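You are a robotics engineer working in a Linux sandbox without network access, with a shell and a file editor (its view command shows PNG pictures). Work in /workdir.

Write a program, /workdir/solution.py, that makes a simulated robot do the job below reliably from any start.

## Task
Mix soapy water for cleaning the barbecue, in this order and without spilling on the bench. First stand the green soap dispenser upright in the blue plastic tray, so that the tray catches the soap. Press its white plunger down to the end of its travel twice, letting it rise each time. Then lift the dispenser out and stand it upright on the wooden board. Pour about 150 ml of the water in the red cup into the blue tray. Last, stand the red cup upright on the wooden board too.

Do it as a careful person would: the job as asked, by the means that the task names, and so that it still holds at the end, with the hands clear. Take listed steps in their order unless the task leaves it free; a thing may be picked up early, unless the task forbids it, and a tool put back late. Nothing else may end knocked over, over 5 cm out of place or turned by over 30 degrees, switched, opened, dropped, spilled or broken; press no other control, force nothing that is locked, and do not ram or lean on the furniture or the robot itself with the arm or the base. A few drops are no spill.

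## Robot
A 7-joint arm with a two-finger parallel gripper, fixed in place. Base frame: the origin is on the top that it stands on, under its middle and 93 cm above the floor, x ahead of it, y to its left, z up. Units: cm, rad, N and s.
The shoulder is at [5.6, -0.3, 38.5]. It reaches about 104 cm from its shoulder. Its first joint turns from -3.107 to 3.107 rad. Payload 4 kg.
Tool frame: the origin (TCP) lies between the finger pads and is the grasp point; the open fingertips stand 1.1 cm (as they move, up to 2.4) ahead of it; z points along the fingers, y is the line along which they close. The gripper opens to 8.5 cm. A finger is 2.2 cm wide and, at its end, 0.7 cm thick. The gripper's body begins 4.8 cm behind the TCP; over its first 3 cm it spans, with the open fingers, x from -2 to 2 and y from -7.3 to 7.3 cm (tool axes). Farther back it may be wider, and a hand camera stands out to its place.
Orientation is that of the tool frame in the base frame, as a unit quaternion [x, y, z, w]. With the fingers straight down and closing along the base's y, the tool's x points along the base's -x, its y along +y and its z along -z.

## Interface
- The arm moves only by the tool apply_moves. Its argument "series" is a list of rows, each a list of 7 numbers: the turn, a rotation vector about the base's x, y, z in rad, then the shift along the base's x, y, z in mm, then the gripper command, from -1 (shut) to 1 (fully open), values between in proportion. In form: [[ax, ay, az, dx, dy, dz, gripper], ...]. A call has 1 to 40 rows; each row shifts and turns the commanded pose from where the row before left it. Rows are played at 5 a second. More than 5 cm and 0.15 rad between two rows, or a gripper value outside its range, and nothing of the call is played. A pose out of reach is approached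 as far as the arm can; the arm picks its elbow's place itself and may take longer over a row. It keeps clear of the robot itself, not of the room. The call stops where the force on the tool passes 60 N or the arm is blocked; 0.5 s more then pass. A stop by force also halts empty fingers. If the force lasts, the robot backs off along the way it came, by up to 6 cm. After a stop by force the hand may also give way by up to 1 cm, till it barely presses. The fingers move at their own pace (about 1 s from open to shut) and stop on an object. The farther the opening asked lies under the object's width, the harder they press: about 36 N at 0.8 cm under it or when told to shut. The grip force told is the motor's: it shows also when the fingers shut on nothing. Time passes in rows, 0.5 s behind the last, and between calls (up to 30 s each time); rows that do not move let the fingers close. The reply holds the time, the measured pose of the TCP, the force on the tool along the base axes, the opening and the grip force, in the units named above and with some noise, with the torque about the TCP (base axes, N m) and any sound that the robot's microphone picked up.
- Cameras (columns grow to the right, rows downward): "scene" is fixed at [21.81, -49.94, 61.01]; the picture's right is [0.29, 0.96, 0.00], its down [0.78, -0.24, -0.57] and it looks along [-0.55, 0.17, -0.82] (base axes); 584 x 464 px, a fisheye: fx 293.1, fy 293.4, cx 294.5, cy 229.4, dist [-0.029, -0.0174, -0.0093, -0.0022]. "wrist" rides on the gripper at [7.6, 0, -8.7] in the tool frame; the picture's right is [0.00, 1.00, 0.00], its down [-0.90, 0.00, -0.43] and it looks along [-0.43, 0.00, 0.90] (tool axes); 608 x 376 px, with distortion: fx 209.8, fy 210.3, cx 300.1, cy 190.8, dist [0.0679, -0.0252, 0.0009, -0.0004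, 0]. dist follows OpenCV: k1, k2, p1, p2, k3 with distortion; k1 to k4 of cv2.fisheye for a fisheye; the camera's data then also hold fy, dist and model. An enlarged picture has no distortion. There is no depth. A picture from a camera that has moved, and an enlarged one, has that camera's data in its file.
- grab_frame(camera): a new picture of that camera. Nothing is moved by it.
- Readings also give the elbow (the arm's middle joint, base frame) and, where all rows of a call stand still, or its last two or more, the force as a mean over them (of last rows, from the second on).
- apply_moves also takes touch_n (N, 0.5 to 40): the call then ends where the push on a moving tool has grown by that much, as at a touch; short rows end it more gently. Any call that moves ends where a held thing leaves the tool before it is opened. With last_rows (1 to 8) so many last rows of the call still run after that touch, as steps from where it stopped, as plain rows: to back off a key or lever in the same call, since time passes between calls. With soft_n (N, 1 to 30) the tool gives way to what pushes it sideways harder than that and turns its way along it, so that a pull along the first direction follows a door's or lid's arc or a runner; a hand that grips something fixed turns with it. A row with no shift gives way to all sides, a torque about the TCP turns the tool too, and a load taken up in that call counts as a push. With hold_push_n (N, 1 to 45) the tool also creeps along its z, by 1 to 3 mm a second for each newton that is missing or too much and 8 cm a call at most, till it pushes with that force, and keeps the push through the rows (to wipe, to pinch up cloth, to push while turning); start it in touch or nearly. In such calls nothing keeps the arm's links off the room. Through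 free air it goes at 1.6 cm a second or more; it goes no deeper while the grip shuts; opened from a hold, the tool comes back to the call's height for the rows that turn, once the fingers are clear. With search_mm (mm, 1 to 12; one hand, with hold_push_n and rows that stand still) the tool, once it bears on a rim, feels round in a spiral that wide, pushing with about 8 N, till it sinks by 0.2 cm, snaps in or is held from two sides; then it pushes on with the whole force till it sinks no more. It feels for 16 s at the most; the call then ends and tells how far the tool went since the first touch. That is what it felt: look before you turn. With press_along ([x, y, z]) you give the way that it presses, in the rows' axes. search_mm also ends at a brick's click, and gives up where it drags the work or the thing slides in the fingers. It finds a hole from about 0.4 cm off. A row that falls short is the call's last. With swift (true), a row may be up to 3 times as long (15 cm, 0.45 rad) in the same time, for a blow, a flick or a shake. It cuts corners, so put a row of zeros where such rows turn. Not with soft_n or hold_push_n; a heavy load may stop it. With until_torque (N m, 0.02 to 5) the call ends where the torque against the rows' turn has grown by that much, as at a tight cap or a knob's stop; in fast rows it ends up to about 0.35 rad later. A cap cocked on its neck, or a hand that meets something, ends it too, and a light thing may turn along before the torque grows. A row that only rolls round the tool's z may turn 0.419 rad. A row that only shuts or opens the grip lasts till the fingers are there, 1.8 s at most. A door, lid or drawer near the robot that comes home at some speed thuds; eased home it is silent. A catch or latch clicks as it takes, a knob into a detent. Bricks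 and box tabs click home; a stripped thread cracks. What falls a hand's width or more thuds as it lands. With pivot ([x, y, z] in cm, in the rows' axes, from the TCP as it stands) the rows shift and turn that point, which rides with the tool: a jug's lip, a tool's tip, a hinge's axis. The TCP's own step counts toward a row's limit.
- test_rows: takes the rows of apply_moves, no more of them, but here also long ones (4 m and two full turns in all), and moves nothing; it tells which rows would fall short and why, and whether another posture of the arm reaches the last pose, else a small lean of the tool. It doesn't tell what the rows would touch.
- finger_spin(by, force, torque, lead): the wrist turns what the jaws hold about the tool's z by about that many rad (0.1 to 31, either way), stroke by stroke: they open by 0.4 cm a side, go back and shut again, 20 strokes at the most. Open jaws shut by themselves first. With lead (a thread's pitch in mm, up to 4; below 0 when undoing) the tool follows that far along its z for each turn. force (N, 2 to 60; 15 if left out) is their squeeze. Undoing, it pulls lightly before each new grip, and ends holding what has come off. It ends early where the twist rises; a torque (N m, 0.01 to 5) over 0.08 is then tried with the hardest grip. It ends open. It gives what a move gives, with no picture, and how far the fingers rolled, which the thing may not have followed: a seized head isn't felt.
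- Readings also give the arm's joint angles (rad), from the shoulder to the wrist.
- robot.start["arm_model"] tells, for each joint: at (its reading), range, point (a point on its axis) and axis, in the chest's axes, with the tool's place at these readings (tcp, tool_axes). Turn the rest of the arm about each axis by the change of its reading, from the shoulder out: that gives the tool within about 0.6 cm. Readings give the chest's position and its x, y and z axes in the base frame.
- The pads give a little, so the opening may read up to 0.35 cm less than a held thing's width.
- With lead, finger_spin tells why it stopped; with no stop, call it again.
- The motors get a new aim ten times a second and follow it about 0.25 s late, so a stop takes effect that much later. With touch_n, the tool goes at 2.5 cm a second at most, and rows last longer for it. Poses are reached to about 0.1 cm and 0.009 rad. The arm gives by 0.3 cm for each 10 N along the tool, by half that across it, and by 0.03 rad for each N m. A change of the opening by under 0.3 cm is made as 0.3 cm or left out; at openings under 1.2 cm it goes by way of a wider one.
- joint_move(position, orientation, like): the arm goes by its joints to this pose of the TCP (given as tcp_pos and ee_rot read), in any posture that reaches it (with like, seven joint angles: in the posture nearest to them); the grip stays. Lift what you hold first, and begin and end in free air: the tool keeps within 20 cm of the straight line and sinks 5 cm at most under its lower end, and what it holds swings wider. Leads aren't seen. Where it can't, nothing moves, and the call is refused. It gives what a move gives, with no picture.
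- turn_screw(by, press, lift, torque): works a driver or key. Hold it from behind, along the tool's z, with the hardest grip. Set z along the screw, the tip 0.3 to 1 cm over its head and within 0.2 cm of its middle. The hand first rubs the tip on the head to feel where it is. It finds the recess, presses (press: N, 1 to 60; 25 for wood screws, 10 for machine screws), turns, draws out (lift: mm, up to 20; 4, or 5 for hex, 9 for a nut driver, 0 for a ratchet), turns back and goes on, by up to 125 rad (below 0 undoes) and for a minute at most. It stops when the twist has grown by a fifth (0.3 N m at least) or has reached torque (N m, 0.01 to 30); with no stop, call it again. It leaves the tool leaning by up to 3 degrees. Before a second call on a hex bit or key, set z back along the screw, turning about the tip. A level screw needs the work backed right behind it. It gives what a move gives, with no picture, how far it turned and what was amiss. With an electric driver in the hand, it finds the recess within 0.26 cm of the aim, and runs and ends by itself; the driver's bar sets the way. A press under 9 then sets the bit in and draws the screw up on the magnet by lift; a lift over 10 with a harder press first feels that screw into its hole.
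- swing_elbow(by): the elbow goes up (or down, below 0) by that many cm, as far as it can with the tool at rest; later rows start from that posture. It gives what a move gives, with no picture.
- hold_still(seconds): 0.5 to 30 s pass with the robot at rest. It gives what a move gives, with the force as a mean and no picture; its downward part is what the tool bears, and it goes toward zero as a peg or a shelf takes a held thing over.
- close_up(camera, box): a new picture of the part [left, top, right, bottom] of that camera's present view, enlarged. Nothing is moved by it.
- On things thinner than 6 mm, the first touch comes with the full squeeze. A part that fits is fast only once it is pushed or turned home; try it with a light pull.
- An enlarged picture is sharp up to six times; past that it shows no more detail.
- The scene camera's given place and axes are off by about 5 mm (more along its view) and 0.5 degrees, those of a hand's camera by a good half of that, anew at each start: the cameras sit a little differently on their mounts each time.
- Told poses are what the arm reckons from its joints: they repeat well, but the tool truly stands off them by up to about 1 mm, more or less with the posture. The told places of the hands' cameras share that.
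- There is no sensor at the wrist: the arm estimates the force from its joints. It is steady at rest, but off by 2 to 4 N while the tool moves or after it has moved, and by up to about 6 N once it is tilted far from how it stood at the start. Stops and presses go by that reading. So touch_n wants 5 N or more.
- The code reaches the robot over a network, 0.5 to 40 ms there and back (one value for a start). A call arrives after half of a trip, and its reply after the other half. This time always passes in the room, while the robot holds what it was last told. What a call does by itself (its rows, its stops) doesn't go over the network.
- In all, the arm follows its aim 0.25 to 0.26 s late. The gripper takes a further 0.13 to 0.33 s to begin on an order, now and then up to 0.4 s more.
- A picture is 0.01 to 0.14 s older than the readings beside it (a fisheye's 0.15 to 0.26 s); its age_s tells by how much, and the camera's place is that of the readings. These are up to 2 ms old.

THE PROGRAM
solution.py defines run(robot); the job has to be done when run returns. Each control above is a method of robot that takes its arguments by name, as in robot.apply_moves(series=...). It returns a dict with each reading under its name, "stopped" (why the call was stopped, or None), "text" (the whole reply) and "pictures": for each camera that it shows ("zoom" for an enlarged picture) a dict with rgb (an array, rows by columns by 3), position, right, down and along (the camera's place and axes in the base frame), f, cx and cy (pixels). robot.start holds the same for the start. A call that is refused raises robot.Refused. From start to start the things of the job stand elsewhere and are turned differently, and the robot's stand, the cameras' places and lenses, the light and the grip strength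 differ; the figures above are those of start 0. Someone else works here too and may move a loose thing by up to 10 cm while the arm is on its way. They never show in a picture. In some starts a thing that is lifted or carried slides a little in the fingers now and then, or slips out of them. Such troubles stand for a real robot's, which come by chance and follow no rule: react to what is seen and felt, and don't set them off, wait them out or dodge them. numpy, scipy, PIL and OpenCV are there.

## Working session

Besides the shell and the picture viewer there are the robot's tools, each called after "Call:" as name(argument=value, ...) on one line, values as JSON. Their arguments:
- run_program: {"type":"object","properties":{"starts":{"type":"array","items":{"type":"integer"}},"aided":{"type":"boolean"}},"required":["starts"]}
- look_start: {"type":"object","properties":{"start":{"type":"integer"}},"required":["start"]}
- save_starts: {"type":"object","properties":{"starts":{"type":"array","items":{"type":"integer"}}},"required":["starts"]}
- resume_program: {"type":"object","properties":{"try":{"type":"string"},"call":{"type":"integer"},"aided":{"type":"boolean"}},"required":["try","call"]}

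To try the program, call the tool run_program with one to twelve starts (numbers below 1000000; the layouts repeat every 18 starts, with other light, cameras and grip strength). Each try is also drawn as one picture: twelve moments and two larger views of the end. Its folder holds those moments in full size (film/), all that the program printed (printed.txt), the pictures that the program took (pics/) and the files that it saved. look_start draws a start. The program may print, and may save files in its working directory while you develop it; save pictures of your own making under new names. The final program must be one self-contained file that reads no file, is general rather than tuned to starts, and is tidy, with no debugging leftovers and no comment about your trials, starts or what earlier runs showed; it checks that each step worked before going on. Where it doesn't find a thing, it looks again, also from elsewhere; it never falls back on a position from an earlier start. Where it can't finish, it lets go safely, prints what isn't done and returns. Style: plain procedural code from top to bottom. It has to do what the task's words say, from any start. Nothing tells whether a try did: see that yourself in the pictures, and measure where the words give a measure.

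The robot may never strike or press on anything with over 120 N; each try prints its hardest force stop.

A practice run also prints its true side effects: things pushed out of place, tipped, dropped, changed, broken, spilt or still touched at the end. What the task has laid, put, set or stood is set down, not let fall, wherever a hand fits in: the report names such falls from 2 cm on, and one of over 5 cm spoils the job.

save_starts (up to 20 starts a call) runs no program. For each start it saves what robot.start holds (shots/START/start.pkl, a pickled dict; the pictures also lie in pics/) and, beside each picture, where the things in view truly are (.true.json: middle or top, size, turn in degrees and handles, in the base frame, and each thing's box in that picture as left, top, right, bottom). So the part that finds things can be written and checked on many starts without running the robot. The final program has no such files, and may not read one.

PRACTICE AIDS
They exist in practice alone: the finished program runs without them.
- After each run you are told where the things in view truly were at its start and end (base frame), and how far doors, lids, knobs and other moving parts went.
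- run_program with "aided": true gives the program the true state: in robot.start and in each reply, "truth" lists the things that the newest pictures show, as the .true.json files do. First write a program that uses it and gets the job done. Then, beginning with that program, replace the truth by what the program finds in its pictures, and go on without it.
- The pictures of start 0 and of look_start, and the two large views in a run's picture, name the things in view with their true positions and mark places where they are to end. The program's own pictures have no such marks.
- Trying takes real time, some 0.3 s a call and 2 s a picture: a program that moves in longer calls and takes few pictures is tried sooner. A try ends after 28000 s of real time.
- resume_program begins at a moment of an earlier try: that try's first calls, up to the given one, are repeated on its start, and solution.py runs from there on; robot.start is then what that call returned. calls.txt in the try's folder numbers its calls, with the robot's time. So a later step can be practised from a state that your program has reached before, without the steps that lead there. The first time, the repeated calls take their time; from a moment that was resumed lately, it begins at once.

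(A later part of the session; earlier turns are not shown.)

```bash
cd /workdir && cat parts/60_pour.py parts/55_upright.py; cat dev/ed.py dev/tail.py dev/dbg.sh dev/wv.py
```

```text
# ---------------------------------------------------------------- pouring

def water_kept(lip, tilt):
    """The ml in the cup under a level plane that meets its wall at a height, for tilts of the cup."""
    z = np.linspace(*CUP_INSIDE[0], 400)
    radius = np.interp(z, *CUP_INSIDE)
    chord = (np.interp(lip, *CUP_INSIDE) - (lip - z) / np.tan(np.maximum(tilt, 1e-6))[..., None]) / radius
    angle = 2 * np.arccos(np.clip(chord, -1, 1))
    return (radius ** 2 * (angle - np.sin(angle)) / 2).mean(-1) * (z[-1] - z[0])


def seen_level(view, foot, axes):
    """The height at which the grey water meets the cup's red wall, and how clear that edge is."""
    heights = np.arange(0.6, 9.5, 0.04)
    ring = (np.interp(heights, *CUP_INSIDE) - 0.06)[:, None, None] * AROUND
    edge = ring + (heights[:, None] - ring @ axes[2] / axes[2, 2])[..., None] * UP
    eye = (view["position"] - foot) @ axes
    at_mouth = eye + (edge - eye) * (CUP_HEIGHT - eye[2]) / (edge[..., 2:] - eye[2])
    seen = np.linalg.norm(at_mouth[..., :2], axis=-1) < CUP_MOUTH - 0.3
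    inner, outer = (sampled(view, likeness(view, "water"), foot + (edge + s * AROUND) @ axes.T) for s in (-0.08, 0.08))
    score = ((inner - outer) * seen).sum(1) / (seen.sum(1) + 3)
    return heights[score.argmax()], score.max()


def cup_reading(view, rim, axes):
    """How well a cup with these axes fits the picture, the water's height in it, that edge's clarity and the axes."""
    foot, quality = held_foot(view, "cup", rim - CUP_HEIGHT * axes[:, 2], axes)
    return quality, *seen_level(view, foot, axes), axes


def water_in_cup(job, way):
    """The ml of water that the hand camera sees in the held cup, or None, and the cup's lean the way it will tip."""
    ahead, left = level(way["heading"]), level(way["heading"] + np.pi / 2)
    for _ in range(3):
        wait(job, 1.5)
        if slipped_out(job):
            break
        look_at_load(job)
        axes = job["tool"] @ job["held"]["axes"]
        rim = job["tcp"] + job["tool"] @ job["held"]["foot"] + CUP_HEIGHT * axes[:, 2]
        u, v, _ = project(job["view"], rim - axes[:, 2])
        box = np.clip([u - 130, v - 110, u + 130, v + 110], 0, 2 * job["view"]["rgb"].shape[1::-1]).astype(int)
        view = as_view(job, job["robot"].close_up(camera="wrist", box=box.tolist())["pictures"]["zoom"], True)
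        for hinge, degrees in ((left, range(-14, 19, 2)), (ahead, range(-5, 6)), (left, range(-3, 4))):
            readings = [cup_reading(view, rim, spin(hinge, lean) @ axes) for lean in np.radians(degrees)]
            quality, height, clarity, axes = max(readings, key=lambda reading: 3 * reading[0] + reading[2])
        if quality > 0.5 and clarity > 0.08:
            return float(water_kept(height, 0.0)), np.arcsin(axes[:, 2] @ level(way["heading"] + way["side"]))
    return None, 0.0


def pour_track(job, heading, side, dip, rim, tilts):
    """Poses that tip the cup about its lip, low over the middle of the tray.

    It tips toward `side` of the hand's heading; `rim` is the middle of its mouth in the tool frame.
    """
    upright, way = facing(-side, dip), heading + side
    tool = spin(UP, way)[..., None, :, :] @ spin([0, 1, 0], tilts) @ upright[..., None, :, :]
    lip = rim + CUP_MOUTH * upright[..., 0, :]
    over = job["things"]["tray"][:3] - 1.5 * level(way)[..., None, :] + np.outer(8 + CUP_HEIGHT * np.cos(tilts), UP)
    return over - (tool @ lip[..., None, :, None])[..., 0], tool


def pouring_ways(job, name, dips, turns=None):
    """Ways to pour into the tray and to go on to the board, for each dip of the grip."""
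    dip, heading, side = combinations(np.unique(dips), HEADINGS, np.radians([-90, -45, 0, 45, 90]))
    rim = np.array([GRIP_SHORT, 0, CUP_HEIGHT - GRIP_HEIGHT[name]]) @ facing(0.0, dip)
    tcp, tool = pour_track(job, heading, side, dip, rim, np.linspace(0, MOST_TILT, 8))
    crosswise = np.abs(np.sin(heading + side - job["things"]["tray"][3]))
    ways = stances(job, tcp, tool, 0.4 * crosswise, name, dip=dip, heading=heading, side=side)
    return chained(ways, board_ways(job, name, dips))


def tip(job, way, tilt):
    """Tip the cup over the tray, let the water run till it stops, and right the cup again.  Returns whether it did."""
    held = job["held"]
    rim = held["foot"] + CUP_HEIGHT * held["axes"][:, 2]
    tcp, tool = pour_track(job, way["heading"], way["side"], held["dip"], rim, np.linspace(0, tilt, 36))
    tipped = not glide(job, tcp[0], tool[0]) and not play(job, tcp[1:], tool[1:])
    if tipped:
        wait(job, 3.0)
    back = np.linalg.norm(tool - job["tool"], axis=(1, 2)).argmin()
    play(job, tcp[:back + 1:2][::-1], tool[:back + 1:2][::-1])
    return tipped


def pour(job):
    """Pour from the cup into the tray, measuring by the water's level before and after."""
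    tilts, full, poured = np.linspace(MOST_TILT, 0, 150), None, False
    for _ in range(6):
        way = carry(job, "tray", pouring_ways) if job["held"] or take(job, "cup", pouring_ways) else None
        left, lean = water_in_cup(job, way) if way else (None, 0.0)
        full, surplus = full or left, OVER_THE_LIP
        for _ in range(4):
            if left is None or full - left > POUR_ML - 12:
                break
            tilt = np.interp(full - POUR_ML - surplus, water_kept(CUP_HEIGHT, tilts), tilts) - lean
            poured = tip(job, way, tilt) or poured
            earlier, (left, lean) = lean, water_in_cup(job, way)
            if left is not None:
                surplus = min(left - water_kept(CUP_HEIGHT, tilt + min(lean, earlier)), surplus + 10)
        if left is not None and full - left > POUR_ML - 12:
            print(f"Poured about {full - left:.0f} of {full:.0f} ml.")
            return
        if poured:
            print("Poured by the cup's tilt; the level afterwards did not confirm the amount.")
            return
    raise RuntimeError("could not measure out the water")


# ---------------------------------------------------------------- a toppled dispenser

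def axes_about(axis):
    """A thing's axes with its z along the given axis and its x as far down as can be."""
    down = axis[2] * axis - UP + 1e-6 * np.roll(axis, 1)
    down /= np.linalg.norm(down)
    return np.column_stack([down, np.cross(axis, down), axis])


def toppled_fit(views, middle, axis, steps, turn_too=True):
    """The dispenser's middle and axis, refined by its outline in several pictures, and the fit's quality."""
    body = corners("dispenser", np.zeros(4)) - BALANCE * UP
    for step, turning in zip(*combinations(steps, range(1 + turn_too))):
        axes, edges, effects = axes_about(axis), [], []
        for view in views:
            points, normals = hull_outline(view, middle + body @ axes.T)
            edges.append(edges_across(view, likeness(view, "dispenser"), points, normals, step)
                         * in_sight(view, points)[:, None])
            effects.append(np.cross(points - middle, normals) @ axes[:, :2] / BALANCE if turning else normals)
        motion, quality = best_motion(np.vstack(edges), np.vstack(effects))
        if turning:
            axis = Rotation.from_rotvec(axes[:, :2] @ motion * step / BALANCE).apply(axis)
        else:
            middle = middle + step * motion
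    return middle, axis, quality


def toppled_pose(views, near):
    """The middle and the axis of the dispenser, however it lies near a place, and the fit's quality."""
    x, y, z = combinations(near[0] + np.arange(-25, 26), near[1] + np.arange(-25, 26), np.arange(3.5, 10))
    points = np.stack([x, y, z], -1)[None]
    green = sum(sampled(view, cv2.GaussianBlur(likeness(view, "dispenser"), (0, 0), 9), points) for view in views)
    heading, rise = combinations(HEADINGS[::3], [0.0, 0.55, 1.1, 1.55])
    fits = [toppled_fit(views, points[0, green.argmax()] + 0.8 * axis, axis, [0.3])
            for axis in np.cos(rise)[:, None] * level(heading) + np.sin(rise)[:, None] * UP]
    fits = [toppled_fit(views, *fit[:2], [0.2, 0.15, 0.1, 0.1]) for fit in sorted(fits, key=lambda fit: -fit[2])[:8]]
    white = [np.mean([sampled(view, likeness(view, "white"), (middle + (SPOUT_HEIGHT - BALANCE) * axis)[None, None])
                      for view in views]) for middle, axis, _ in fits]
    return fits[np.argmax([fit[2] + 0.15 * head for fit, head in zip(fits, white)])]


def righting_ways(job, middle, axis):
    """Ways to grip the toppled dispenser at its middle, with the hand camera toward its head, and to lift it."""
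    dip, roll = combinations(GRIP_DIPS["dispenser"][:4], HEADINGS)
    tool = (axes_about(axis) @ facing(roll, dip))[:, None]
    back, up = np.array([[1, 0.5, 0, 0], [0, 0, 0, 12]])[..., None]
    tcp = middle - STAND_OFF * back * tool[..., 2] + up * UP
    if support_at(job, middle) == "tray":
        job = dict(job, things={name: place for name, place in job["things"].items() if name != "tray"})
    return stances(job, tcp, tool, 4 * np.abs(tool[:, 0, 2, 1]) + 3 * np.abs(dip - 0.45), "dispenser", dip=dip)


def right_it(job, middle, axis):
    """Take the toppled dispenser, swing it upright and stand it on the bench."""
    way = travel(job, righting_ways(job, middle, axis))
    if way is None:
        raise RuntimeError("found no way to the toppled dispenser")
    middle, axis, _ = toppled_fit([picture(job)], middle, axis, [0.15, 0.06], turn_too=False)
    tool = way["tool"][0]
    if not glide(job, middle - STAND_OFF * tool[:, 2], tool, 0.5) and not glide(job, middle, tool, 0.5, touch_n=8):
        set_grip(job, squeeze("dispenser"))
    if abs(job["width"] - GRIP_WIDTH["dispenser"]) > 0.5:
        let_go(job)
        return
    axes = facing(0.0, way["dip"]).T
    job["held"] = {"name": "dispenser", "dip": way["dip"], "turn": 0.0, "axes": axes, "foot": -BALANCE * axes[:, 2],
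                   "upright": False}
    del job["things"]["dispenser"]
    glide(job, way["tcp"][-1], tool, 1.0)
    put_down(job)


def set_upright(job):
    """Look from several sides at the dispenser, which may have fallen, and see to it that it stands."""
    for _ in range(4):
        near, views = job["things"]["dispenser"][:3], []
        for _ in range(3):
            if go_and_see(job, near + 4 * UP, [38.0, 46.0], [view["position"] for view in views]):
                views.append(picture(job))
        middle, axis, quality = toppled_pose(views, near) if len(views) > 1 else (near, UP, 0.0)
        if quality < 0.3:
            survey(job, [picture(job, "scene"), picture(job)])
            continue
        for name in ("tray", "board"):
            update_things(job, views[-1], name)
        foot = SUPPORTS[support_at(job, middle)][0]
        job["things"]["dispenser"] = np.array([*middle[:2], foot, job["things"]["dispenser"][3]])
        place, quality = located(views, "dispenser", middle, 4, foot, lambda place: True)
        if axis[2] > 0.98 or (quality > 0.55 and spout_turn(views, place)[1] > 0.4):
            return
        right_it(job, middle, axis)
    raise RuntimeError("could not set the toppled dispenser upright")
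def sub(f,a,b,cnt=1):
    import glob
    f=glob.glob('/workdir/parts/%s*'%f)[0]
    s=open(f).read(); assert s.count(a)>=1,(f,a); open(f,'w').write(s.replace(a,b) if cnt==0 else s.replace(a,b,cnt))
def between(f,a,b,new):
    import glob
    f=glob.glob('/workdir/parts/%s*'%f)[0]
    s=open(f).read(); i=s.index(a); j=s.index(b,i) if b else len(s); open(f,'w').write(s[:i]+new+s[j:])


# ======== development logging ========
import pickle as _pickle, time as _time, traceback as _tb
np.set_printoptions(linewidth=200, suppress=True, precision=2)
_OUT = open('debug.txt', 'w'); _print = print
def print(*a):
    _print(*a, file=_OUT, flush=True)
    if str(a[0])[:4] in ('Pour', 'All ', 'Stop'): _print(*a)
    if str(a[0]) == '  STOPPED': _print('stop', a[1], str(a[3])[:40])
_LOG = []; _VIEWS = []; _TRUTH = {}; _JOB = {}
_NAMES = {'board': 'wooden board', 'tray': 'blue plastic tray', 'dispenser': 'dish soap dispenser', 'cup': 'plastic cup', 'bottle': 'washing-up liquid'}
class _Proxy:
    def __init__(s, r):
        s._r = r; s.start = r.start; s.Refused = r.Refused; s.n = 0; s.clock = 0
        for t in r.start.get('truth', []): _TRUTH[t['name']] = t
    def __getattr__(s, name):
        f = getattr(s._r, name)
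        def call(**k):
            s.n += 1
            try: r = f(**k)
            except s._r.Refused as e:
                print('  REFUSED', s.n, name, str(e)[:300]); raise
            for t in r.get('truth', []) or []: _TRUTH[t['name']] = t
            s.clock = r.get('clock', s.clock)
            _LOG.append((s.n, name, k, {a: b for a, b in r.items() if a != 'pictures'}))
            if r.get('stopped') and 'as much as was asked' not in r['text']: print('  STOPPED', s.n, name, r['stopped'], r['text'][:300].replace('\n', ' | '))
            if name == 'joint_move':
                d = np.abs(np.array(r['joint angles']) - k['like']).max()
                if d > 0.25: print('  off plan', s.n, np.array(k['like']), r['joint angles'])
            return r
        return call
def _tag(): return '[%3d %5.1fs]' % (_JOB['job']['robot'].n, _JOB['job']['robot'].clock)
def _err(name, p):
    t = _TRUTH.get(_NAMES.get(name))
    if t is None: return '%s@(%.1f,%.1f)' % (name[:4], p[0], p[1])
    s = '%s(%.2f,%.2f' % (name[:4], p[0] - t['centre'][0], p[1] - t['centre'][1])
    if name in ('tray', 'board'): s += ',%.0f' % np.degrees(wrapped(2 * (p[3] - np.radians(t['yaw']))) / 2)
    if name == 'dispenser': s += ',%.0f' % np.degrees(wrapped(p[3] - np.radians(t['yaw'] - 90)))
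    return s + ')'
def _wrap(name, after):
    if name not in globals(): return
    f = globals()[name]
    def g(*a, **k):
        if isinstance(a[0], dict) and 'robot' in a[0]: _JOB['job'] = a[0]
        t = _time.process_time(); r = f(*a, **k); after(r, _time.process_time() - t, *a, **k); return r
    globals()[name] = g
def _keep(r, t, job, *a, **k):
    _VIEWS.append({'view': {a: b for a, b in r.items() if a != 'maps'}, 'truth': dict(_TRUTH), 'n': job['robot'].n, 'q': job['q'], 'width': job['width'],
                   'things': {a: b.copy() for a, b in job['things'].items()}, 'held': _pickle.loads(_pickle.dumps(job['held'])), 'shift': job['camera_shift']})
_wrap('as_view', _keep)
_wrap('find_things', lambda r, t, job, *a: print(_tag(), 'find', ' '.join(_err(n, p) for n, p in job['things'].items()), '%.1fs' % t))
def _looked(r, t, job, view, wanted):
    old = _VIEWS[-1]['things']; _VIEWS[-1]['wanted'] = wanted
    moved = ' '.join('MOVED ' + _err(n, p) for n, p in job['things'].items() if n != wanted and n in old and np.abs(p - old[n]).max() > 0.01)
    if wanted is None:
        if moved: print(_tag(), 'scene look', moved)
        return
    q = fitted(view, wanted, job['things'][wanted])
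    print(_tag(), 'look', _err(wanted, job['things'][wanted]), 'q%.2f s%.2f' % q[1:], 'UNSEEN' if r is None else 'm%.1f' % r, moved)
_wrap('update_things', _looked)
def _short(r):
    if isinstance(r, dict): return {k: round(float(v), 2) for k, v in r.items() if np.ndim(v) == 0 and not isinstance(v, (str, dict))}
    return r
for _n in ('take', 'carry', 'glimpse', 'lower', 'stands_on', 'stroke', 'close_in', 'pour', 'pump', 'travel', 'stand', 'let_go'):
    _wrap(_n, lambda r, t, job, *a, _n=_n, **k: print(_tag(), _n, [x for x in a if isinstance(x, str)], '->', _short(r), 'tcp', job['tcp'], 'w', job['width'], 'q', job['q'], '%.1fs' % t))
_wrap('route', lambda r, t, job, goal: r[1] > 0.8 and print(_tag(), 'route', goal, 'cost %.2f %.1fs' % (r[1], t)))
_wrap('stances', lambda r, t, *a, **k: (t > 1.5 or r['cost'].min(initial=50) > 5) and print(_tag(), 'stances n=%d best %.2f %.1fs' % (len(r['cost']), r['cost'].min(initial=50), t)))
_wrap('spout_turn', lambda r, t, *a: print('      spout %.0f clarity %.2f' % (np.degrees(r[0]), r[1])))
_wrap('water_in_cup', lambda r, t, job, way: print(_tag(), 'water', r[0] and round(r[0]), 'lean %.0f' % np.degrees(r[1]), 'true tilt', _TRUTH.get('plastic cup', {}).get('tilt')))
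def _load(r, t, job):
    h = job['held']; T = _TRUTH.get(_NAMES[h['name']])
    print(_tag(), 'load grip %.1f foot z %.1f' % (-h['foot'] @ h['axes'][:, 2], r), *(('true %.1f tilt' % T['foot_top_z'][0], T['tilt']) if T else ()))
_wrap('look_at_load', _load)
_wrap('tip', lambda r, t, job, way, tilt: print(_tag(), 'tip %.1f' % np.degrees(tilt)))
_wrap('scene_shift', lambda r, t, job, name, view: print(_tag(), 'scene', name, r if r is None else '%.1f' % r))
def _lying(r, t, *a, **k):
    T, P = _TRUTH.get('dish soap dispenser'), _TRUTH.get('dish soap pump')
    print('   toppled', r[0], r[1], 'q%.2f %.1fs' % (r[2], t), *(('true', T['centre'], T['tilt'], 'pump', P and P['centre']) if T else ()))
_wrap('toppled_pose', _lying)
_wrap('set_upright', lambda r, t, job: print(_tag(), 'set_upright', r))
#EXTRA
_run = run
def run(robot):
    try: _run(_Proxy(robot))
    except Exception: print(_tb.format_exc()); _print(_tb.format_exc()[-300:])
    _pickle.dump({'log': _LOG, 'views': _VIEWS, 'arm_model': robot.start['arm_model'], 'chest position': robot.start['chest position']}, open('log.pkl', 'wb'))
#!/bin/bash
# usage: dbg.sh run from to
awk -v a=${2:-0} -v b=${3:-9999} '{ if (match($0,/^\[ *[0-9]+/)) { n=substr($0,2,RLENGTH-1)+0 } if (n>=a && n<=b) print }' /workdir/runs/$1/debug.txt | grep -vE "^\[[^]]*\] (carry|glimpse|stand|take) .*-> (True|\{|None)" | sed -E "s/ \[\] ->//; s/ [0-9.]+s$//; s/  +/ /g; s/'//g" | cut -c1-${4:-170}
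from lib import *
ims=[]
for run in sys.argv[1:]:
  L=load(run)
  for v in L['views']:
    V=v['view']
    if not(v['held'] and v['held']['name']=='cup' and V['f']>400): continue
    h=v['held']; axes=V['tool']@h['axes']; rim=V['tcp']+V['tool']@h['foot']+CUP_HEIGHT*axes[:,2]
    left=-V['tool'][:,1]; ahead=np.cross(left,UP)
    for hinge, degrees in ((left, range(-14, 19, 2)), (ahead, range(-5, 6)), (left, range(-3, 4))):
        R=[cup_reading(V, rim, spin(hinge, lean) @ axes) for lean in np.radians(degrees)]
        quality, height, clarity, axes = max(R, key=lambda r: 3 * r[0] + r[2])
    print(v['n'],[(round(float(water_kept(r[1],0.))),round(float(r[0]),2),round(float(r[2]),2)) for r in R],np.degrees(axes[:,2]@ahead).round(1))
    foot,_=held_foot(V,'cup',rim-CUP_HEIGHT*axes[:,2],axes)
    im=V['rgb'][...,::-1].copy()
    for ml,c in ((float(water_kept(height,0.)),(0,255,0)),(57,(255,255,0))):
        hs=np.arange(.6,9.5,.04); hh=hs[np.argmin([abs(water_kept(x,0.)-ml) for x in hs])]
        ring=(np.interp(hh,*CUP_INSIDE)-.06)*AROUND[::2]; e=ring+(hh-ring@axes[2]/axes[2,2])[:,None]*UP
        u,w,_=project(V,foot+e@axes.T)
        for a,b in zip(u,w): cv2.circle(im,(int(a),int(b)),1,c,-1)
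    if water_kept(height,0.)<120: ims.append(label(im,run))
sheet(ims,2)
```

```bash
cd /workdir && cat parts/30_see.py
```

```text
# ---------------------------------------------------------------- pictures

def project(view, points):
    """Pixel places of points, and whether they lie in the picture."""
    offset = points - view["position"]
    x, y, z = offset @ view["right"], offset @ view["down"], offset @ view["along"]
    k = view.get("dist", np.zeros(4))
    if view.get("model") == "fisheye":
        radius = np.hypot(x, y) + 1e-9
        angle = np.arctan2(radius, z)
        scale = angle * np.polyval([*k[3::-1], 1], angle ** 2) / radius
        x, y, inside = x * scale, y * scale, angle < 1.03
    else:
        x, y = x / np.maximum(z, 0.1), y / np.maximum(z, 0.1)
        square = x * x + y * y
        scale, inside = 1 + k[0] * square + k[1] * square ** 2, (z > 0.5) & (square < 3)
        x, y = (x * scale + 2 * k[2] * x * y + k[3] * (square + 2 * x * x),
                y * scale + 2 * k[3] * x * y + k[2] * (square + 2 * y * y))
    u, v = view["cx"] + view["f"] * x, view["cy"] + view.get("fy", view["f"]) * y
    rows, columns = view["rgb"].shape[:2]
    return u, v, inside & (u > 0) & (u < columns - 1) & (v > 0) & (v < rows - 1)


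def in_sight(view, points):
    """Whether points lie in the picture with no part of the robot before them."""
    rays = points - view["position"]
    length = np.linalg.norm(rays, axis=-1, keepdims=True)
    centres, radii = view["balls"]
    centres = centres - view["position"]
    along = rays / length @ centres.T
    hidden = (along > 0) & (along < length) & ((centres ** 2).sum(1) - along ** 2 < radii ** 2)
    return project(view, points)[2] & ~hidden.any(-1)


def likeness(view, name):
    """How well each pixel's colour fits a thing, from 0 to 1."""
    if name not in view["maps"]:
        smooth = cv2.GaussianBlur(view["rgb"].astype(np.float32) / 255, (0, 0), 0.6)
        hue, colour, light = cv2.split(cv2.cvtColor(smooth, cv2.COLOR_RGB2HSV))
        hue = np.where(hue > 300, hue - 360, hue)
        if name == "tray":
            fit = ramp(np.abs(hue - 232), 40, 25) * ramp(colour, 0.2, 0.5)
        elif name in ("cup", "bottle"):
            fit = ramp(np.abs(hue + 5), 34, 20) * ramp(colour, 0.15, 0.45)
        elif name == "dispenser":
            fit = ramp(np.abs(hue - 132), 68, 36) * ramp(colour, 0.1, 0.22) * ramp(light, 0.2, 0.32)
        elif name == "board":
            fit = ramp(hue + 68 * colour, 84, 62) * ramp(hue, 14, 22) * ramp(colour, 0.18, 0.28)
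        elif name == "bench":
            fit = ramp(np.abs(hue - 48), 22, 14) * ramp(colour, 0.26, 0.4) - 0.6 * ramp(colour, 0.28, 0.18)
            fit = fit * ramp(light, 0.2, 0.35)
        elif name == "water":
            fit = (smooth[..., 1] + smooth[..., 2]) / (2 * smooth[..., 0] + 0.01)
        elif name == "white":
            fit = ramp(colour, 0.35, 0.1) * ramp(light, 0.25, 0.45)
        else:
            fit = -np.log(light + 0.05) / 2
        view["maps"][name] = fit.astype(np.float32)
    return view["maps"][name]


def sampled(view, image, points):
    """An image's values at the places of a two-dimensional array of points."""
    u, v, _ = project(view, points)
    return cv2.remap(image, u.astype(np.float32), v.astype(np.float32), cv2.INTER_LINEAR, None, cv2.BORDER_REPLICATE)


# ---------------------------------------------------------------- finding things

def guesses(views, name, centre, reach, foot, count):
    """Likely places of a thing within reach of a centre, from the pictures laid flat at its heights."""
    step = 2.0 if name == "bench" else 1.0
    _, length, width, _ = np.max(SHAPES[name], axis=0)
    margin = np.ceil((np.hypot(length, width) + 3) / step)
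    cells = step * np.arange(-margin - reach // step, margin + reach // step + 1)
    x, y = np.meshgrid(centre[0] + cells, centre[1] + cells)
    layers = []
    for height, *slab in (SHAPES[name] if name in CLEAR_HEIGHTS else SHAPES[name][-1:]):
        points = np.stack([x, y, np.full_like(x, foot + height)], -1)
        seen = [in_sight(view, points) for view in views]
        total = sum(sampled(view, likeness(view, name), points) * mask for view, mask in zip(views, seen))
        layers.append(((total / (sum(seen) + 0.3)).astype(np.float32), slab))
    u, v = np.meshgrid(*[step * np.arange(-margin, margin + 1)] * 2)
    turns = np.radians(np.arange(0, 180, TURN_STEPS.get(name, 180)))
    scores = np.zeros((len(turns),) + x.shape, np.float32)
    for i, turn in enumerate(turns):
        for layer, slab in layers:
            distance = outside(u * np.cos(turn) + v * np.sin(turn), v * np.cos(turn) - u * np.sin(turn), *slab)
            inner, band = ramp(distance, step / 2, -step / 2), ramp(np.abs(distance - 1.5 * step), 1.5 * step, step / 2)
            kernel = inner / inner.sum() - (0.3 if name == "bench" else 0.8) * band / band.sum()
            scores[i] += cv2.filter2D(layer, -1, kernel.astype(np.float32))
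    best = np.where(np.hypot(x - centre[0], y - centre[1]) <= reach, scores.max(0), -9)
    places = []
    while len(places) < count and best.max() > -9:
        cell = np.unravel_index(best.argmax(), best.shape)
        places.append(np.array([x[cell], y[cell], foot, turns[scores[:, cell[0], cell[1]].argmax()]]))
        best[np.hypot(x - x[cell], y - y[cell]) < 4] = -9
    return places


def hull_outline(view, body):
    """Points on a convex body's outline as a camera sees it, and the outward directions across the line of sight."""
    rays = body - view["position"]
    middle = (rays / np.linalg.norm(rays, axis=1, keepdims=True)).mean(0)
    plane = np.linalg.svd(middle[None])[2][1:]
    hull = cv2.convexHull((100 * rays @ plane.T / (rays @ middle)[:, None]).astype(np.float32), returnPoints=False)
    ring = rays[np.append(hull, hull[0])]
    ends = np.append(0, np.cumsum(np.linalg.norm(np.cross(ring[1:], ring[:-1]), axis=1)))
    marks = np.linspace(0, ends[-1], 110, endpoint=False)
    points = np.stack([np.interp(marks, ends, column) for column in ring.T], -1)
    normals = np.cross(points, np.diff(ring, axis=0)[np.searchsorted(ends, marks, "right") - 1])
    normals *= -np.sign(normals @ middle)[:, None] / np.linalg.norm(normals, axis=1, keepdims=True)
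    return points + view["position"], normals


def corners(name, place):
    """Points round the slices of a thing."""
    slices = [AROUND * radius + np.sign(AROUND) * [length - radius, width - radius, 0] + height * UP
              for height, length, width, radius in SHAPES[name]]
    return np.vstack(slices) @ spin(UP, place[3]).T + place[:3]


def outline(view, name, place):
    """The part of a thing's outline that shows its own colour."""
    points, normals = hull_outline(view, corners(name, place))
    low, high = CLEAR_HEIGHTS.get(name, (-1, 99))
    clear = (points[:, 2] > place[2] + low) & (points[:, 2] < place[2] + high)
    return points[clear], normals[clear]


def blank_cup(view, place):
    """Keep the cup from being taken for the washing-up bottle, which is as red."""
    points, normals = hull_outline(view, corners("cup", place))
    u, v, inside = project(view, points + 0.7 * normals)
    if inside.sum() > 2:
        ring = cv2.convexHull(np.column_stack([u, v])[inside].astype(np.int32))
        cv2.fillConvexPoly(likeness(view, "bottle"), ring, 0.0)


def edges_across(view, image, points, normals, step):
    """How sharply an image falls outward at 41 places across each outline point; 1 is a full step."""
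    profiles = sampled(view, image, points[:, None] + step * np.arange(-20, 21)[:, None] * normals[:, None])
    taps = np.arange(-7, 8) * np.exp(-np.arange(-7, 8) ** 2 / 12.5)
    return cv2.filter2D(profiles, -1, -(taps / taps[8:].sum())[None], borderType=cv2.BORDER_REPLICATE)


def best_motion(edges, effects):
    """The motion, in steps, that lays an outline on the strongest edges, and their mean strength.

    `effects` tells how far each kind of motion shifts each point outward.
    """
    motions = np.array(combinations(*[np.linspace(-5, 5, 15)] * effects.shape[1]))
    at = np.clip(20 + effects @ motions, 0, 39.99)
    whole, rows = at.astype(int), np.arange(len(edges))[:, None]
    score = (edges[rows, whole] * (1 - at % 1) + edges[rows, whole + 1] * (at % 1)).mean(0)
    best = np.argmax(score - 0.0003 * (motions ** 2).sum(0))
    return motions[:, best], score[best]


def fitted(view, name, place):
    """A thing's place refined by its outline in one picture, the fit's quality and the share of the outline seen.

    The share is that of the outline's hold on the place, in the direction in which most of it is hidden.
    """
    _, length, width, _ = np.max(SHAPES[name], axis=0)
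    quality, share = 0.0, 0.0
    for step in (0.3, 0.15, 0.06):
        points, normals = outline(view, name, place)
        seen = in_sight(view, points + 0.5 * normals) & in_sight(view, points - 0.5 * normals)
        if seen.sum() < 0.2 * len(seen) + 3:
            return place, 0.0, 0.0
        effects = normals[:, :2]
        if length != width:
            effects = np.column_stack([effects, (np.cross(UP, points - place[:3]) * normals).sum(1) / length])
        edges = edges_across(view, likeness(view, name), points[seen], normals[seen], step)
        motion, score = best_motion(edges, effects[seen])
        place = place + step * np.array([*motion[:2], 0, motion[2:].sum() / length])
        if step == 0.15:
            quality, share = score, np.linalg.svd(np.linalg.qr(effects)[0][seen])[1][-1] ** 2
    return place, quality, share


def located(views, name, centre, reach, foot, allowed):
    """The allowed place of a thing near a centre that the pictures agree on best, and its quality."""
    best, best_quality, count = None, 0.0, 4 + len(views) // 2
    for guess in list(filter(allowed, guesses(views, name, centre, reach, foot, 40)))[:count]:
        places, qualities, shares = map(np.array, zip(*[fitted(view, name, guess) for view in views]))
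        nearness = np.array([30 / np.linalg.norm(view["position"] - guess[:3]) for view in views])
        quality = (qualities * shares * nearness).sum() / ((shares * nearness).sum() + 0.03)
        if quality > best_quality:
            weights = (np.maximum(qualities, 0) * shares) ** 2 * nearness ** 3 + 1e-9
            best, best_quality = weights @ places / weights.sum(), quality
    return best, best_quality


def held_foot(view, name, foot, axes):
    """The foot of a held thing by where a picture shows its rim or shoulder, and the fit's quality."""
    qualities = []
    for step in (0.3, 0.12, 0.03):
        points, normals = hull_outline(view, foot + corners(name, np.zeros(4)) @ axes.T)
        upper = ((points - foot) @ axes[:, 2] > 8.9) & project(view, points + 0.3 * normals)[2]
        if upper.sum() < 10:
            return foot, 0.0
        edges = edges_across(view, likeness(view, name), points[upper], normals[upper], step)
        motion, quality = best_motion(edges, normals[upper])
        foot = foot + step * motion
        qualities.append(quality)
    return foot, np.mean(qualities)


def spout_turn(views, place):
    """The direction of the dispenser's spout, and by how much it stands out from all others."""
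    turns = np.radians(np.arange(0, 360, 2.0))
    line = place[:3] + SPOUT_HEIGHT * UP + np.linspace(2.5, SPOUT_LENGTH - 0.5, 14)[:, None] * level(turns)[:, None]
    score, total = 0.0, 0.05
    for view in views:
        own = fitted(view, "dispenser", place)
        points = line + own[0][:3] - place[:3]
        aside = np.cross(points - view["position"], level(turns)[:, None])
        aside *= 1.0 / np.linalg.norm(aside, axis=-1, keepdims=True)
        left, middle, right = (sampled(view, likeness(view, "white"), points + s * aside) for s in (-1, 0, 1))
        sight = view["position"] - place[:3] - SPOUT_HEIGHT * UP
        weight = own[1] * max(sight[2], 0) * 30 / (sight @ sight)
        ridge = middle - np.maximum(left, right) + 0.3 * (middle - (left + right) / 2) + 0.2 * middle
        score, total = score + weight * (ridge * in_sight(view, points)).mean(1), total + weight
    best = np.argmax(score)
    others = np.abs(wrapped(turns - turns[best])) > 0.35
    return turns[best], (score[best] - score[others].max()) / total


def camera_shift(view):
    """How far the hand camera sits from its told place, in the tool frame, by where it shows the open fingertips."""
    shift = np.zeros(3)
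    for step in (0.12, 0.08, 0.05, 0.02):
        pads = [np.transpose(combinations(*PAD)) * [1, side, 1] - shift for side in (-1, 1)]
        outlines = [hull_outline(view, view["tcp"] + pad @ view["tool"].T) for pad in pads]
        points, normals = map(np.vstack, zip(*outlines))
        x, _, z = ((points - view["tcp"]) @ view["tool"] + shift).T
        free = z > np.where(x > 0, 0.0, -1.5)
        edges = edges_across(view, likeness(view, "dark"), points[free], normals[free], step)
        shift = shift + step * best_motion(edges, -normals[free] @ view["tool"])[0]
    return shift


def as_view(job, picture, on_hand):
    """A picture with what is needed to read it: the arm's place and the parts of the robot that hide things."""
    centres, radii = arm_balls(job, job["q"])
    posts = np.array([(x, y, z, radius - 1) for x, y, _, _, _, radius, top in STAND[1:3] for z in np.arange(9, top, 3)])
    centres, radii = np.vstack([centres, posts[:, :3]]), np.append(radii, posts[:, 3])
    view = dict(picture)
    view.update(maps={}, tcp=job["tcp"], tool=job["tool"])
    if on_hand:
        view["position"] = view["position"] + view["tool"] @ job["camera_shift"]
    apart = np.linalg.norm(centres - view["position"], axis=1) > radii + 1
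    view["balls"] = centres[apart], radii[apart]
    return view
```

```bash
cd /workdir && ls runs | tail -30; ls runs/031* | head -30; cat parts/20_kin.py
```

```text
029_start318
029_start319
029_start320
029_start321
029_start324
029_start342
030_start360
030_start361
030_start363
030_start367
030_start368
030_start369
030_start374
030_start375
030_start378
030_start379
030_start385
030_start386
031_start398
031_start400
031_start401
031_start402
031_start406
031_start407
031_start408
031_start409
031_start412
031_start413
031_start426
031_start427
runs/031_start398:
calls.txt
debug.txt
film
film.png
log.pkl
pics
printed.txt
solution.py

runs/031_start400:
calls.txt
debug.txt
film
film.png
log.pkl
pics
printed.txt
solution.py

runs/031_start401:
calls.txt
debug.txt
film
film.png
log.pkl
pics
printed.txt
solution.py



# ---------------------------------------------------------------- geometry

def spin(axis, angle):
    """Rotation matrices about one unit axis."""
    cross = np.cross(np.eye(3), axis)
    angle = np.asarray(angle, float)[..., None, None]
    return np.eye(3) + np.sin(angle) * cross + (1 - np.cos(angle)) * (cross @ cross)


def level(heading):
    """Level unit vectors."""
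    return np.stack([np.cos(heading), np.sin(heading), np.zeros_like(heading)], -1)


def facing(heading, dip):
    """Tool axes: the fingers point along the heading and dip below level, the camera is on top."""
    return spin(UP, heading) @ spin([0, 1, 0], dip) @ np.array([[0.0, 0, 1], [0, -1, 0], [1, 0, 0]])


def wrapped(angle):
    return (angle + np.pi) % (2 * np.pi) - np.pi


def ramp(x, low, high):
    return np.clip((x - low) / (high - low), 0, 1)


def combinations(*values):
    """Every combination of the given values, as one flat array for each."""
    return [grid.ravel() for grid in np.meshgrid(*values, indexing="ij")]


def local(place, points):
    """Points in the frame of a thing."""
    return (points - place[:3]) @ spin(UP, place[3])


def outside(x, y, length, width, radius):
    """Signed distance from a rounded rectangle with the given half sides."""
    x, y = np.abs(x) - length + radius, np.abs(y) - width + radius
    return np.hypot(np.maximum(x, 0), np.maximum(y, 0)) + np.minimum(np.maximum(x, y), 0) - radius


# ---------------------------------------------------------------- the arm's joints

def arm_model(start):
    model, chest = start["arm_model"], np.array(start["chest position"])
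    axis = np.array(model["axis"], float)
    tool = Rotation.from_matrix(np.array(model["tool_axes"]).T).as_matrix()
    return {"at": np.array(model["at"]), "range": np.array(model["range"]), "point": model["point"] + chest,
            "axis": axis / np.linalg.norm(axis, axis=1, keepdims=True), "tcp": model["tcp"] + chest, "tool": tool}


def chain(arm, q):
    """The joints' points and axes, the TCP and the tool axes for arrays of joint angles."""
    turn, shift = np.tile(np.eye(3), q.shape[:-1] + (1, 1)), np.zeros(q.shape[:-1] + (3,))
    points, axes = [], []
    for i in range(7):
        points.append(turn @ arm["point"][i] + shift)
        axes.append(turn @ arm["axis"][i])
        turn = turn @ spin(arm["axis"][i], q[..., i] - arm["at"][i])
        shift = points[i] - turn @ arm["point"][i]
    return np.stack(points, -2), np.stack(axes, -2), turn @ arm["tcp"] + shift, turn @ arm["tool"]


def least_motion(effects, miss):
    """The smallest joint motion that makes up a miss, from each joint's effect on it."""
    square = effects.swapaxes(-1, -2) @ effects + 1e-5 * np.eye(miss.shape[-1])
    return (effects @ np.linalg.solve(square, miss[..., None]))[..., 0]


def follow(arm, q, tcp, tool, rounds):
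    """Joint angles after a short straight move to a pose, and whether the pose is reached."""
    for _ in range(rounds):
        points, axes, at, held = chain(arm, q)
        miss = np.concatenate([(tcp - at) / 100, np.cross(held, tool, axis=-2).sum(-1) / 2], -1)
        effects = np.concatenate([np.cross(axes, at[..., None, :] - points) / 100, axes], -1)
        q = q + np.clip(least_motion(effects, miss), -0.4, 0.4)
    return q, np.abs(miss).max(-1) < 0.003


def postures(arm, tcp, tool):
    """Rough joint angles for each pose, with the elbow swung to either side and the wrist bent either way."""
    shoulder, elbow, wrist = arm["point"][1::2]
    upper, fore, hand = (np.linalg.norm(v) for v in (elbow - shoulder, wrist - elbow, arm["tcp"] - wrist))
    q3, side = combinations([-1.3, -0.9, -0.45, 0, 0.45, 0.9, 1.3], [-1, 1])
    x, y, z = (tcp - hand * tool[:, :, 2] - (arm["point"][0] * [1, 1, 0] + shoulder * UP)).T[:, :, None]
    q4 = np.arccos(np.clip((x * x + y * y + z * z - upper ** 2 - fore ** 2) / (2 * upper * fore), -1, 0.995))
    a, b, c = fore * np.sin(q4) * np.cos(q3), -fore * np.sin(q4) * np.sin(q3), upper + fore * np.cos(q4)
    q2 = np.arccos(np.clip(z / np.hypot(a, c), -1, 1)) - np.arctan2(a, c)
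    q1 = wrapped(np.arctan2(y, x) - np.arctan2(b, a * np.cos(q2) + c * np.sin(q2)))
    forearm = spin(UP, q1) @ spin([0, 1, 0], q2) @ spin(UP, -q3) @ spin([0, 1, 0], q4)
    rest = forearm.swapaxes(-1, -2) @ tool[:, None] * [-1, -1, 1]
    q5 = -np.arctan2(side * rest[..., 1, 2], side * rest[..., 0, 2])
    q6 = side * np.arccos(np.clip(rest[..., 2, 2], -1, 1))
    q7 = -np.arctan2(side * rest[..., 2, 1], -side * rest[..., 2, 0])
    return np.stack(np.broadcast_arrays(q1, q2, q3, q4, q5, q6, q7), -1)


def kept_upright(arm, q, up, height):
    """The nearest joint angles at which the tool-frame vector `up` points up and the TCP is at a height."""
    for _ in range(5):
        points, axes, tcp, tool = chain(arm, q)
        effects = np.append(axes[..., :2], np.cross(axes, tcp[..., None, :] - points)[..., 2:] / 50, -1)
        miss = np.append(np.cross(tool @ up, UP)[..., :2], (height - tcp[..., 2:]) / 50, -1)
        q = q + np.clip(least_motion(effects, miss), -0.5, 0.5)
    return q


def shoulder_torque(arm, q, name):
    """The torque on the shoulder from the weight of the arm and of a thing in the hand."""
    points, axes, tcp, _ = chain(arm, q)
    masses = ((18.2, points[..., 3, :]), (20.1, points[..., 5, :]), (10.5 + WEIGHTS[name], tcp))
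    levers = sum(weight * (place - points[..., 1, :]) for weight, place in masses)
    return np.abs(np.cross(levers, axes[..., 1, :])[..., 2]) / 100


# ---------------------------------------------------------------- keeping clear

def arm_balls(job, q):
    """Centres and radii of balls round the upper arm (the first five), forearm, hand and load."""
    points, axes, tcp, tool = chain(job["arm"], q)
    shoulder, elbow, wrist = points[..., 1, :], points[..., 3, :], points[..., 5, :]
    links = [shoulder + s * (elbow - shoulder) for s in (0.35, 0.55, 0.75)]
    links += [elbow + s * axes[..., 3, :] for s in (-3.2, 3.2)]
    links += [elbow + s * (wrist - elbow) for s in (0.25, 0.5, 0.75)]
    links += [wrist + s * axes[..., 5, :] for s in (-2.6, 2.6)]
    hand, held = HAND, job["held"]
    if held:
        load = np.array(LOADS[held["name"]])
        hand = np.vstack([HAND, np.column_stack([held["foot"] + load[:, :3] @ held["axes"].T, load[:, 3]])])
    centres = np.concatenate([np.stack(links, -2), tcp[..., None, :] + hand[:, :3] @ tool.swapaxes(-1, -2)], -2)
    return centres, np.concatenate([[5.0] * 5, [4.6] * 3, [4.4] * 2, hand[:, 3]])


def crowding(job, q, handled=None):
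    """Costs of how near the arm comes to each thing but the handled one, to its own stand and to the room."""
    centres, radii = arm_balls(dict(job, held=None) if handled else job, q)
    x, y, z = np.moveaxis(centres.astype(np.float32), -1, 0)
    radii = radii.astype(np.float32)
    blocks = [(*(place[:2] + offset * level(place[3])[:2]), place[3], length, width, radius, place[2] + height)
              for name, place in job["things"].items() if name != handled
              for offset, length, width, radius, height in BLOCKS[name]]
    gaps = []
    for number, block in enumerate(STAND + blocks):
        bx, by, turn, length, width, radius, top = map(float, block)
        cos, sin = float(np.cos(turn)), float(np.sin(turn))
        side = outside((x - bx) * cos + (y - by) * sin, (y - by) * cos - (x - bx) * sin, length, width, radius)
        gap = outside(np.maximum(side, -20) + 20, np.maximum(z - top, -20) + 20, 20, 20, 0) - radii
        gaps.append(gap[..., 5 if number < 2 else 0:].min(-1))
    apart = np.linalg.norm(centres[..., :3, None, :] - centres[..., None, 10:, :], axis=-1)
    gaps.append((apart - radii[10:]).min((-1, -2)) - 5.5)
    # Furniture stands at the bench's ends and corners, and nets hang above its edge away from the robot.
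    bench = job["things"]["bench"]
    along, across, _ = np.moveaxis(local(bench, centres), -1, 0)
    robot_across = local(bench, job["arm"]["point"][0])[1]
    outward = np.abs(across) if abs(robot_across) < 5 else -np.sign(robot_across) * across
    for room in (82.0 - np.abs(along), 93.0 - z, outside(outward - 22.5, z - 167, 4.5, 100, 2),
                 outside(np.hypot(np.abs(along) - 85, outward - 52), np.maximum(z, 0), 24, 30, 10)):
        gaps.append((room - radii).min(-1))
    gaps = np.stack(gaps, -1)
    overhang = ramp((np.abs(across) + radii).max(-1, keepdims=True), 28, 60)
    return np.append(ramp(gaps, 5, 0) ** 2 + BLOCKED * (gaps < 0) - 10 * np.minimum(gaps, 0), overhang, -1)


def strain(job, q, name):
    """Cost of bearing a thing so far out that the shoulder can hardly lift it."""
    over = shoulder_torque(job["arm"], q, name) - MOST_TORQUE
    return ramp(over, -3, 0) ** 2 + 8 * np.maximum(over, 0)


def awkwardness(q):
    """Cost of joints near their ends and of a swung elbow."""
    room = np.minimum(q - EASY_LOW, EASY_HIGH - q)
    return (ramp(room, 0.35, 0) ** 2 + BLOCKED * (room < 0)).sum(-1) + 0.3 * np.abs(q[..., 2])


def sorted_ways(ways, count):
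    order = np.argsort(ways["cost"])[:min(count, np.sum(ways["cost"] < BLOCKED))]
    return {key: values[order] for key, values in ways.items()}


def stances(job, tcp, tool, extra, handled=None, **labels):
    """Ways to run tracks of poses (track, step, ...) by straight moves, the cheapest first.

    Each way has its cost, its joint angles at the first pose, and its track's poses and labels.
    """
    tool = np.broadcast_to(tool, tcp.shape[:2] + (3, 3))
    borne = job["held"]["name"] if job["held"] else handled
    rough = postures(job["arm"], tcp[:, 0], tool[:, 0])
    usable = ((rough > EASY_LOW - 0.15) & (rough < EASY_HIGH + 0.15)).all(-1) & (extra < BLOCKED)[:, None]
    track, kind = np.nonzero(usable)
    first = q = rough[track, kind]
    cost = np.zeros(len(q))
    for step in range(tcp.shape[1]):
        before = q
        q, reached = follow(job["arm"], q, tcp[track, step], tool[track, step], 4 if step == 0 else 3)
        first, jump = (q, 0.0) if step == 0 else (first, np.abs(q - before).max(-1))
        cost = np.maximum(cost, awkwardness(q) + crowding(job, q, handled).sum(-1) + strain(job, q, borne)
                          + 2 * ramp(jump, 0.3, 0.6))
        keep = reached & (cost < BLOCKED) & (jump < 0.6)
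        track, first, q, cost = track[keep], first[keep], q[keep], cost[keep]
    ways = {key: values[track] for key, values in dict(labels, tcp=tcp, tool=tool).items()}
    return sorted_ways(dict(ways, cost=cost + extra[track], q=first), 4000)


def chained(ways, later):
    """Ways made dearer by the cheapest later way with the same grip, and by the joints' motion to it."""
    ways = sorted_ways(ways, 1200)
    onward = later["cost"] + 0.6 * cdist(ways["q"], later["q"])
    for key in {"dip", "turn"} & set(ways) & set(later):
        onward += BLOCKED * (ways[key][:, None] != later[key])
    return sorted_ways(dict(ways, cost=ways["cost"] + onward.min(1, initial=BLOCKED)), 1200)


def unsafe_to_carry(job, tcp):
    """Cost of holding a thing high, or elsewhere than over the free bench."""
    edge = outside(*np.moveaxis(local(job["things"]["bench"], tcp), -1, 0)[:2], *SHAPES["bench"][0][1:])
    plate = outside(tcp[..., 0] - STAND[0][0], tcp[..., 1] - STAND[0][1], *STAND[0][3:6])
    return 3 * ramp(edge, -7, 3) ** 2 + 2 * ramp(plate, 7, 0) ** 2 + 4 * ramp(tcp[..., 2], 13, 33)


def judged_paths(job, goals, bends):
    """Joint-space paths from the present posture to goals, their faults and their costs.

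    `bends` holds waves for the seven joints and for the height of a load; an upright load stays upright.
    """
    arm, held, steps = job["arm"], job["held"], np.linspace(0, 1, 33)[:, None]
    waves = np.sin(np.pi * steps * [1, 2, 3]) @ bends
    paths = job["q"] + steps * (goals[:, None] - job["q"]) + waves[..., :7]
    if held and held["upright"]:
        rise = chain(arm, goals)[2][:, None, 2:] - job["tcp"][2]
        paths = kept_upright(arm, paths, held["axes"][:, 2], job["tcp"][2] + steps * rise + 12 * waves[..., 7:])
    paths[:, 0], paths[:, -1] = job["q"], goals
    near = np.append(crowding(job, paths), strain(job, paths, held and held["name"])[..., None], -1)
    if held:
        _, _, tcp, tool = chain(arm, paths)
        leaning = BLOCKED * ramp(np.linalg.norm(tool @ held["axes"][:, 2] - UP, axis=-1), 0.06, 0.12)
        near = np.append(near, np.stack([unsafe_to_carry(job, tcp), leaning * held["upright"]], -1), -1)
    # Nearness that the path begins or ends with is no fault of the path, as long as it fades.
    near = np.maximum(near - near[:, :1] * ramp(steps, 0.5, 0.1) - near[:, -1:] * ramp(steps, 0.5, 0.9), 0).sum(-1)
    beyond = np.maximum(arm["range"][:, 0] + 0.04 - paths, paths - arm["range"][:, 1] + 0.04)[:, 2:]
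    hops = np.linalg.norm(np.diff(paths, axis=1), axis=-1)
    faults = near.max(1) + 4 * near.mean(1) + (BLOCKED * (beyond > 0) + 50 * np.maximum(beyond, 0)).max((1, 2))
    faults += BLOCKED * ramp(hops.max(1), 0.4, 0.6)
    return paths, faults, faults + (0.6 if held else 0.3) * hops.sum(1)


def route(job, goal):
    """The best path to a goal that a search among bent paths finds, and its faults."""
    mean, spread = np.zeros((3, 8)), np.outer([0.45, 0.2, 0.1], np.ones(8))
    best, best_faults, best_cost = None, np.inf, np.inf
    for attempt in range(14):
        bends = mean + spread * job["dice"].standard_normal((110, 3, 8)) if attempt else mean[None]
        paths, faults, cost = judged_paths(job, goal[None], bends)
        order = np.argsort(cost)
        if cost[order[0]] < best_cost:
            best, best_faults, best_cost = paths[order[0]], faults[order[0]], cost[order[0]]
        if best_faults < 0.3 and attempt not in (1, 2, 3):
            break
        if attempt:
            mean, spread = bends[order[:12]].mean(0), 0.5 * spread + 0.6 * bends[order[:12]].std(0)
    return best, best_faults
```

```bash
cd /workdir && grep -nE "STOPPED|take|close_in|load|lower" runs/031_start426/debug.txt | cut -c1-330 | tail -32; sed -i "s/V\['f'\]>400/'dist' not in V/" dev/wv.py; cd dev; OMP_NUM_THREADS=1 python wv.py 031_start406; grep -E "water|tip|Pour" ../runs/031_start406/debug.txt
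```

```text
72:[152 230.9s] take ['cup'] -> False tcp [92.37 -7.84 10.07] w 8.52 q [-0.24  1.45 -0.37  1.21 -0.12 -0.82  0.44] 0.9s
78:[164 251.5s] close_in ['cup'] -> True tcp [103.85  -9.84   7.2 ] w 7.08 q [-0.12  1.76 -0.33  0.34 -0.31 -0.29  0.61] 0.2s
79:[167 254.7s] load grip 7.2 foot z 3.0
80:[168 254.7s] load grip 6.9 foot z 3.3
81:[173 262.9s] load grip 7.2 foot z -0.0
82:[173 262.9s] lower [] -> True tcp [103.89  -9.87   7.2 ] w 7.08 q [-0.11  1.76 -0.3   0.34 -0.31 -0.29  0.58] 0.1s
84:[175 266.9s] take ['cup'] -> False tcp [92.49 -7.86 10.55] w 8.49 q [-0.23  1.43 -0.36  1.22 -0.13 -0.81  0.43] 0.9s
90:[187 287.5s] close_in ['cup'] -> True tcp [103.99 -10.07   7.24] w 7.08 q [-0.12  1.77 -0.33  0.33 -0.29 -0.28  0.59] 0.2s
91:  STOPPED 189 apply_moves stopped in row 5: the arm was blocked; the commanded pose is now the measured one clock: 291.4 | tcp_pos: [102.63, -9.84, 9.44] | ee_rot: [0.806, -0.07, 0.585, 0.052] | wrist_force: [3.1, -0.9, -3.7] | moment: [-0.45, 0.03, 0.3] | width: 7.08 | grip_force: 25.5 | joint angles: [-0.145, 1.627, -0.309,
92:[190 291.4s] load grip 7.3 foot z 2.2
93:[191 291.4s] load grip 7.5 foot z 1.9
94:[193 296.2s] lower [] -> True tcp [104.09  -9.98   7.25] w 7.08 q [-0.11  1.77 -0.3   0.31 -0.32 -0.27  0.58] 0.0s
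96:[195 301.0s] take ['cup'] -> False tcp [92.71 -7.96 10.83] w 8.52 q [-0.22  1.43 -0.34  1.21 -0.13 -0.81  0.41] 0.9s
102:[207 321.5s] close_in ['cup'] -> True tcp [104.   -10.07   7.35] w 7.11 q [-0.12  1.76 -0.33  0.33 -0.29 -0.27  0.59] 0.2s
103:  STOPPED 209 apply_moves stopped in row 6: the arm was blocked; the commanded pose is now the measured one clock: 324.6 | tcp_pos: [102.99, -9.98, 10.47] | ee_rot: [0.803, -0.072, 0.589, 0.055] | wrist_force: [1.9, -1.4, -4.8] | moment: [-0.48, -0.15, 0.43] | width: 7.11 | grip_force: 25.3 | joint angles: [-0.143, 1.616, -0
104:[210 324.6s] load grip 7.5 foot z 3.0
105:[211 324.6s] load grip 7.7 foot z 2.8
106:[213 329.7s] lower [] -> True tcp [104.07  -9.94   7.35] w 7.11 q [-0.11  1.77 -0.3   0.32 -0.28 -0.28  0.56] 0.0s
108:[215 333.8s] take ['cup'] -> False tcp [92.58 -7.92 10.54] w 8.52 q [-0.22  1.43 -0.34  1.21 -0.12 -0.81  0.4 ] 0.7s
114:[227 354.4s] close_in ['cup'] -> True tcp [103.95 -10.02   7.21] w 7.08 q [-0.12  1.76 -0.34  0.33 -0.28 -0.28  0.59] 0.2s
115:  STOPPED 229 apply_moves stopped in row 5: the arm was blocked; the commanded pose is now the measured one clock: 357.6 | tcp_pos: [102.62, -9.86, 9.25] | ee_rot: [0.807, -0.071, 0.584, 0.049] | wrist_force: [2.4, -1.6, -3.2] | moment: [-0.45, 0.27, 0.6] | width: 7.08 | grip_force: 25.7 | joint angles: [-0.148, 1.628, -0.31
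116:[230 357.6s] load grip 7.2 foot z 2.0
117:[231 357.6s] load grip 7.5 foot z 1.7
118:[233 362.1s] lower [] -> True tcp [104.11 -10.1    7.2 ] w 7.08 q [-0.11  1.78 -0.31  0.3  -0.29 -0.27  0.57] 0.0s
120:[235 365.9s] take ['cup'] -> False tcp [92.64 -8.05 10.46] w 8.52 q [-0.22  1.44 -0.34  1.21 -0.12 -0.81  0.41] 0.8s
126:[248 387.6s] close_in ['cup'] -> True tcp [104.09 -10.11   7.22] w 6.96 q [-0.03  1.79  0.89  0.32  0.19 -0.32 -1.07] 0.2s
127:[251 390.2s] load grip 7.2 foot z 5.4
128:[251 390.2s] take ['cup'] -> True tcp [103.97 -10.08  12.66] w 6.96 q [ 0.04  1.66  0.9   0.54  0.31 -0.41 -1.19] 0.6s
133:[261 401.6s] load grip 7.3 foot z 7.9
136:[268 420.0s] load grip 7.2 foot z 8.0
144:[277 428.2s] load grip 7.2 foot z 6.7
145:[280 433.3s] lower [] -> True tcp [40.21  6.05  9.47] w 6.96 q [-0.53  1.32  0.01  1.66  2.31 -1.41 -0.12] 0.0s
165 [(208, 0.88, 0.35), (208, 0.89, 0.36), (207, 0.91, 0.36), (207, 0.92, 0.36), (205, 0.92, 0.36), (205, 0.92, 0.35), (205, 0.91, 0.35)] 0.6
172 [(32, 0.91, 0.19), (35, 0.92, 0.21), (39, 0.95, 0.24), (42, 0.95, 0.25), (45, 0.95, 0.25), (48, 0.94, 0.26), (50, 0.93, 0.26)] -0.3
[165 242.4s] water 207 lean -1 true tilt None
[169 258.8s] tip 72.8
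[172 260.8s] water 42 lean 0 true tilt None
Poured about 164 of 207 ml.
```

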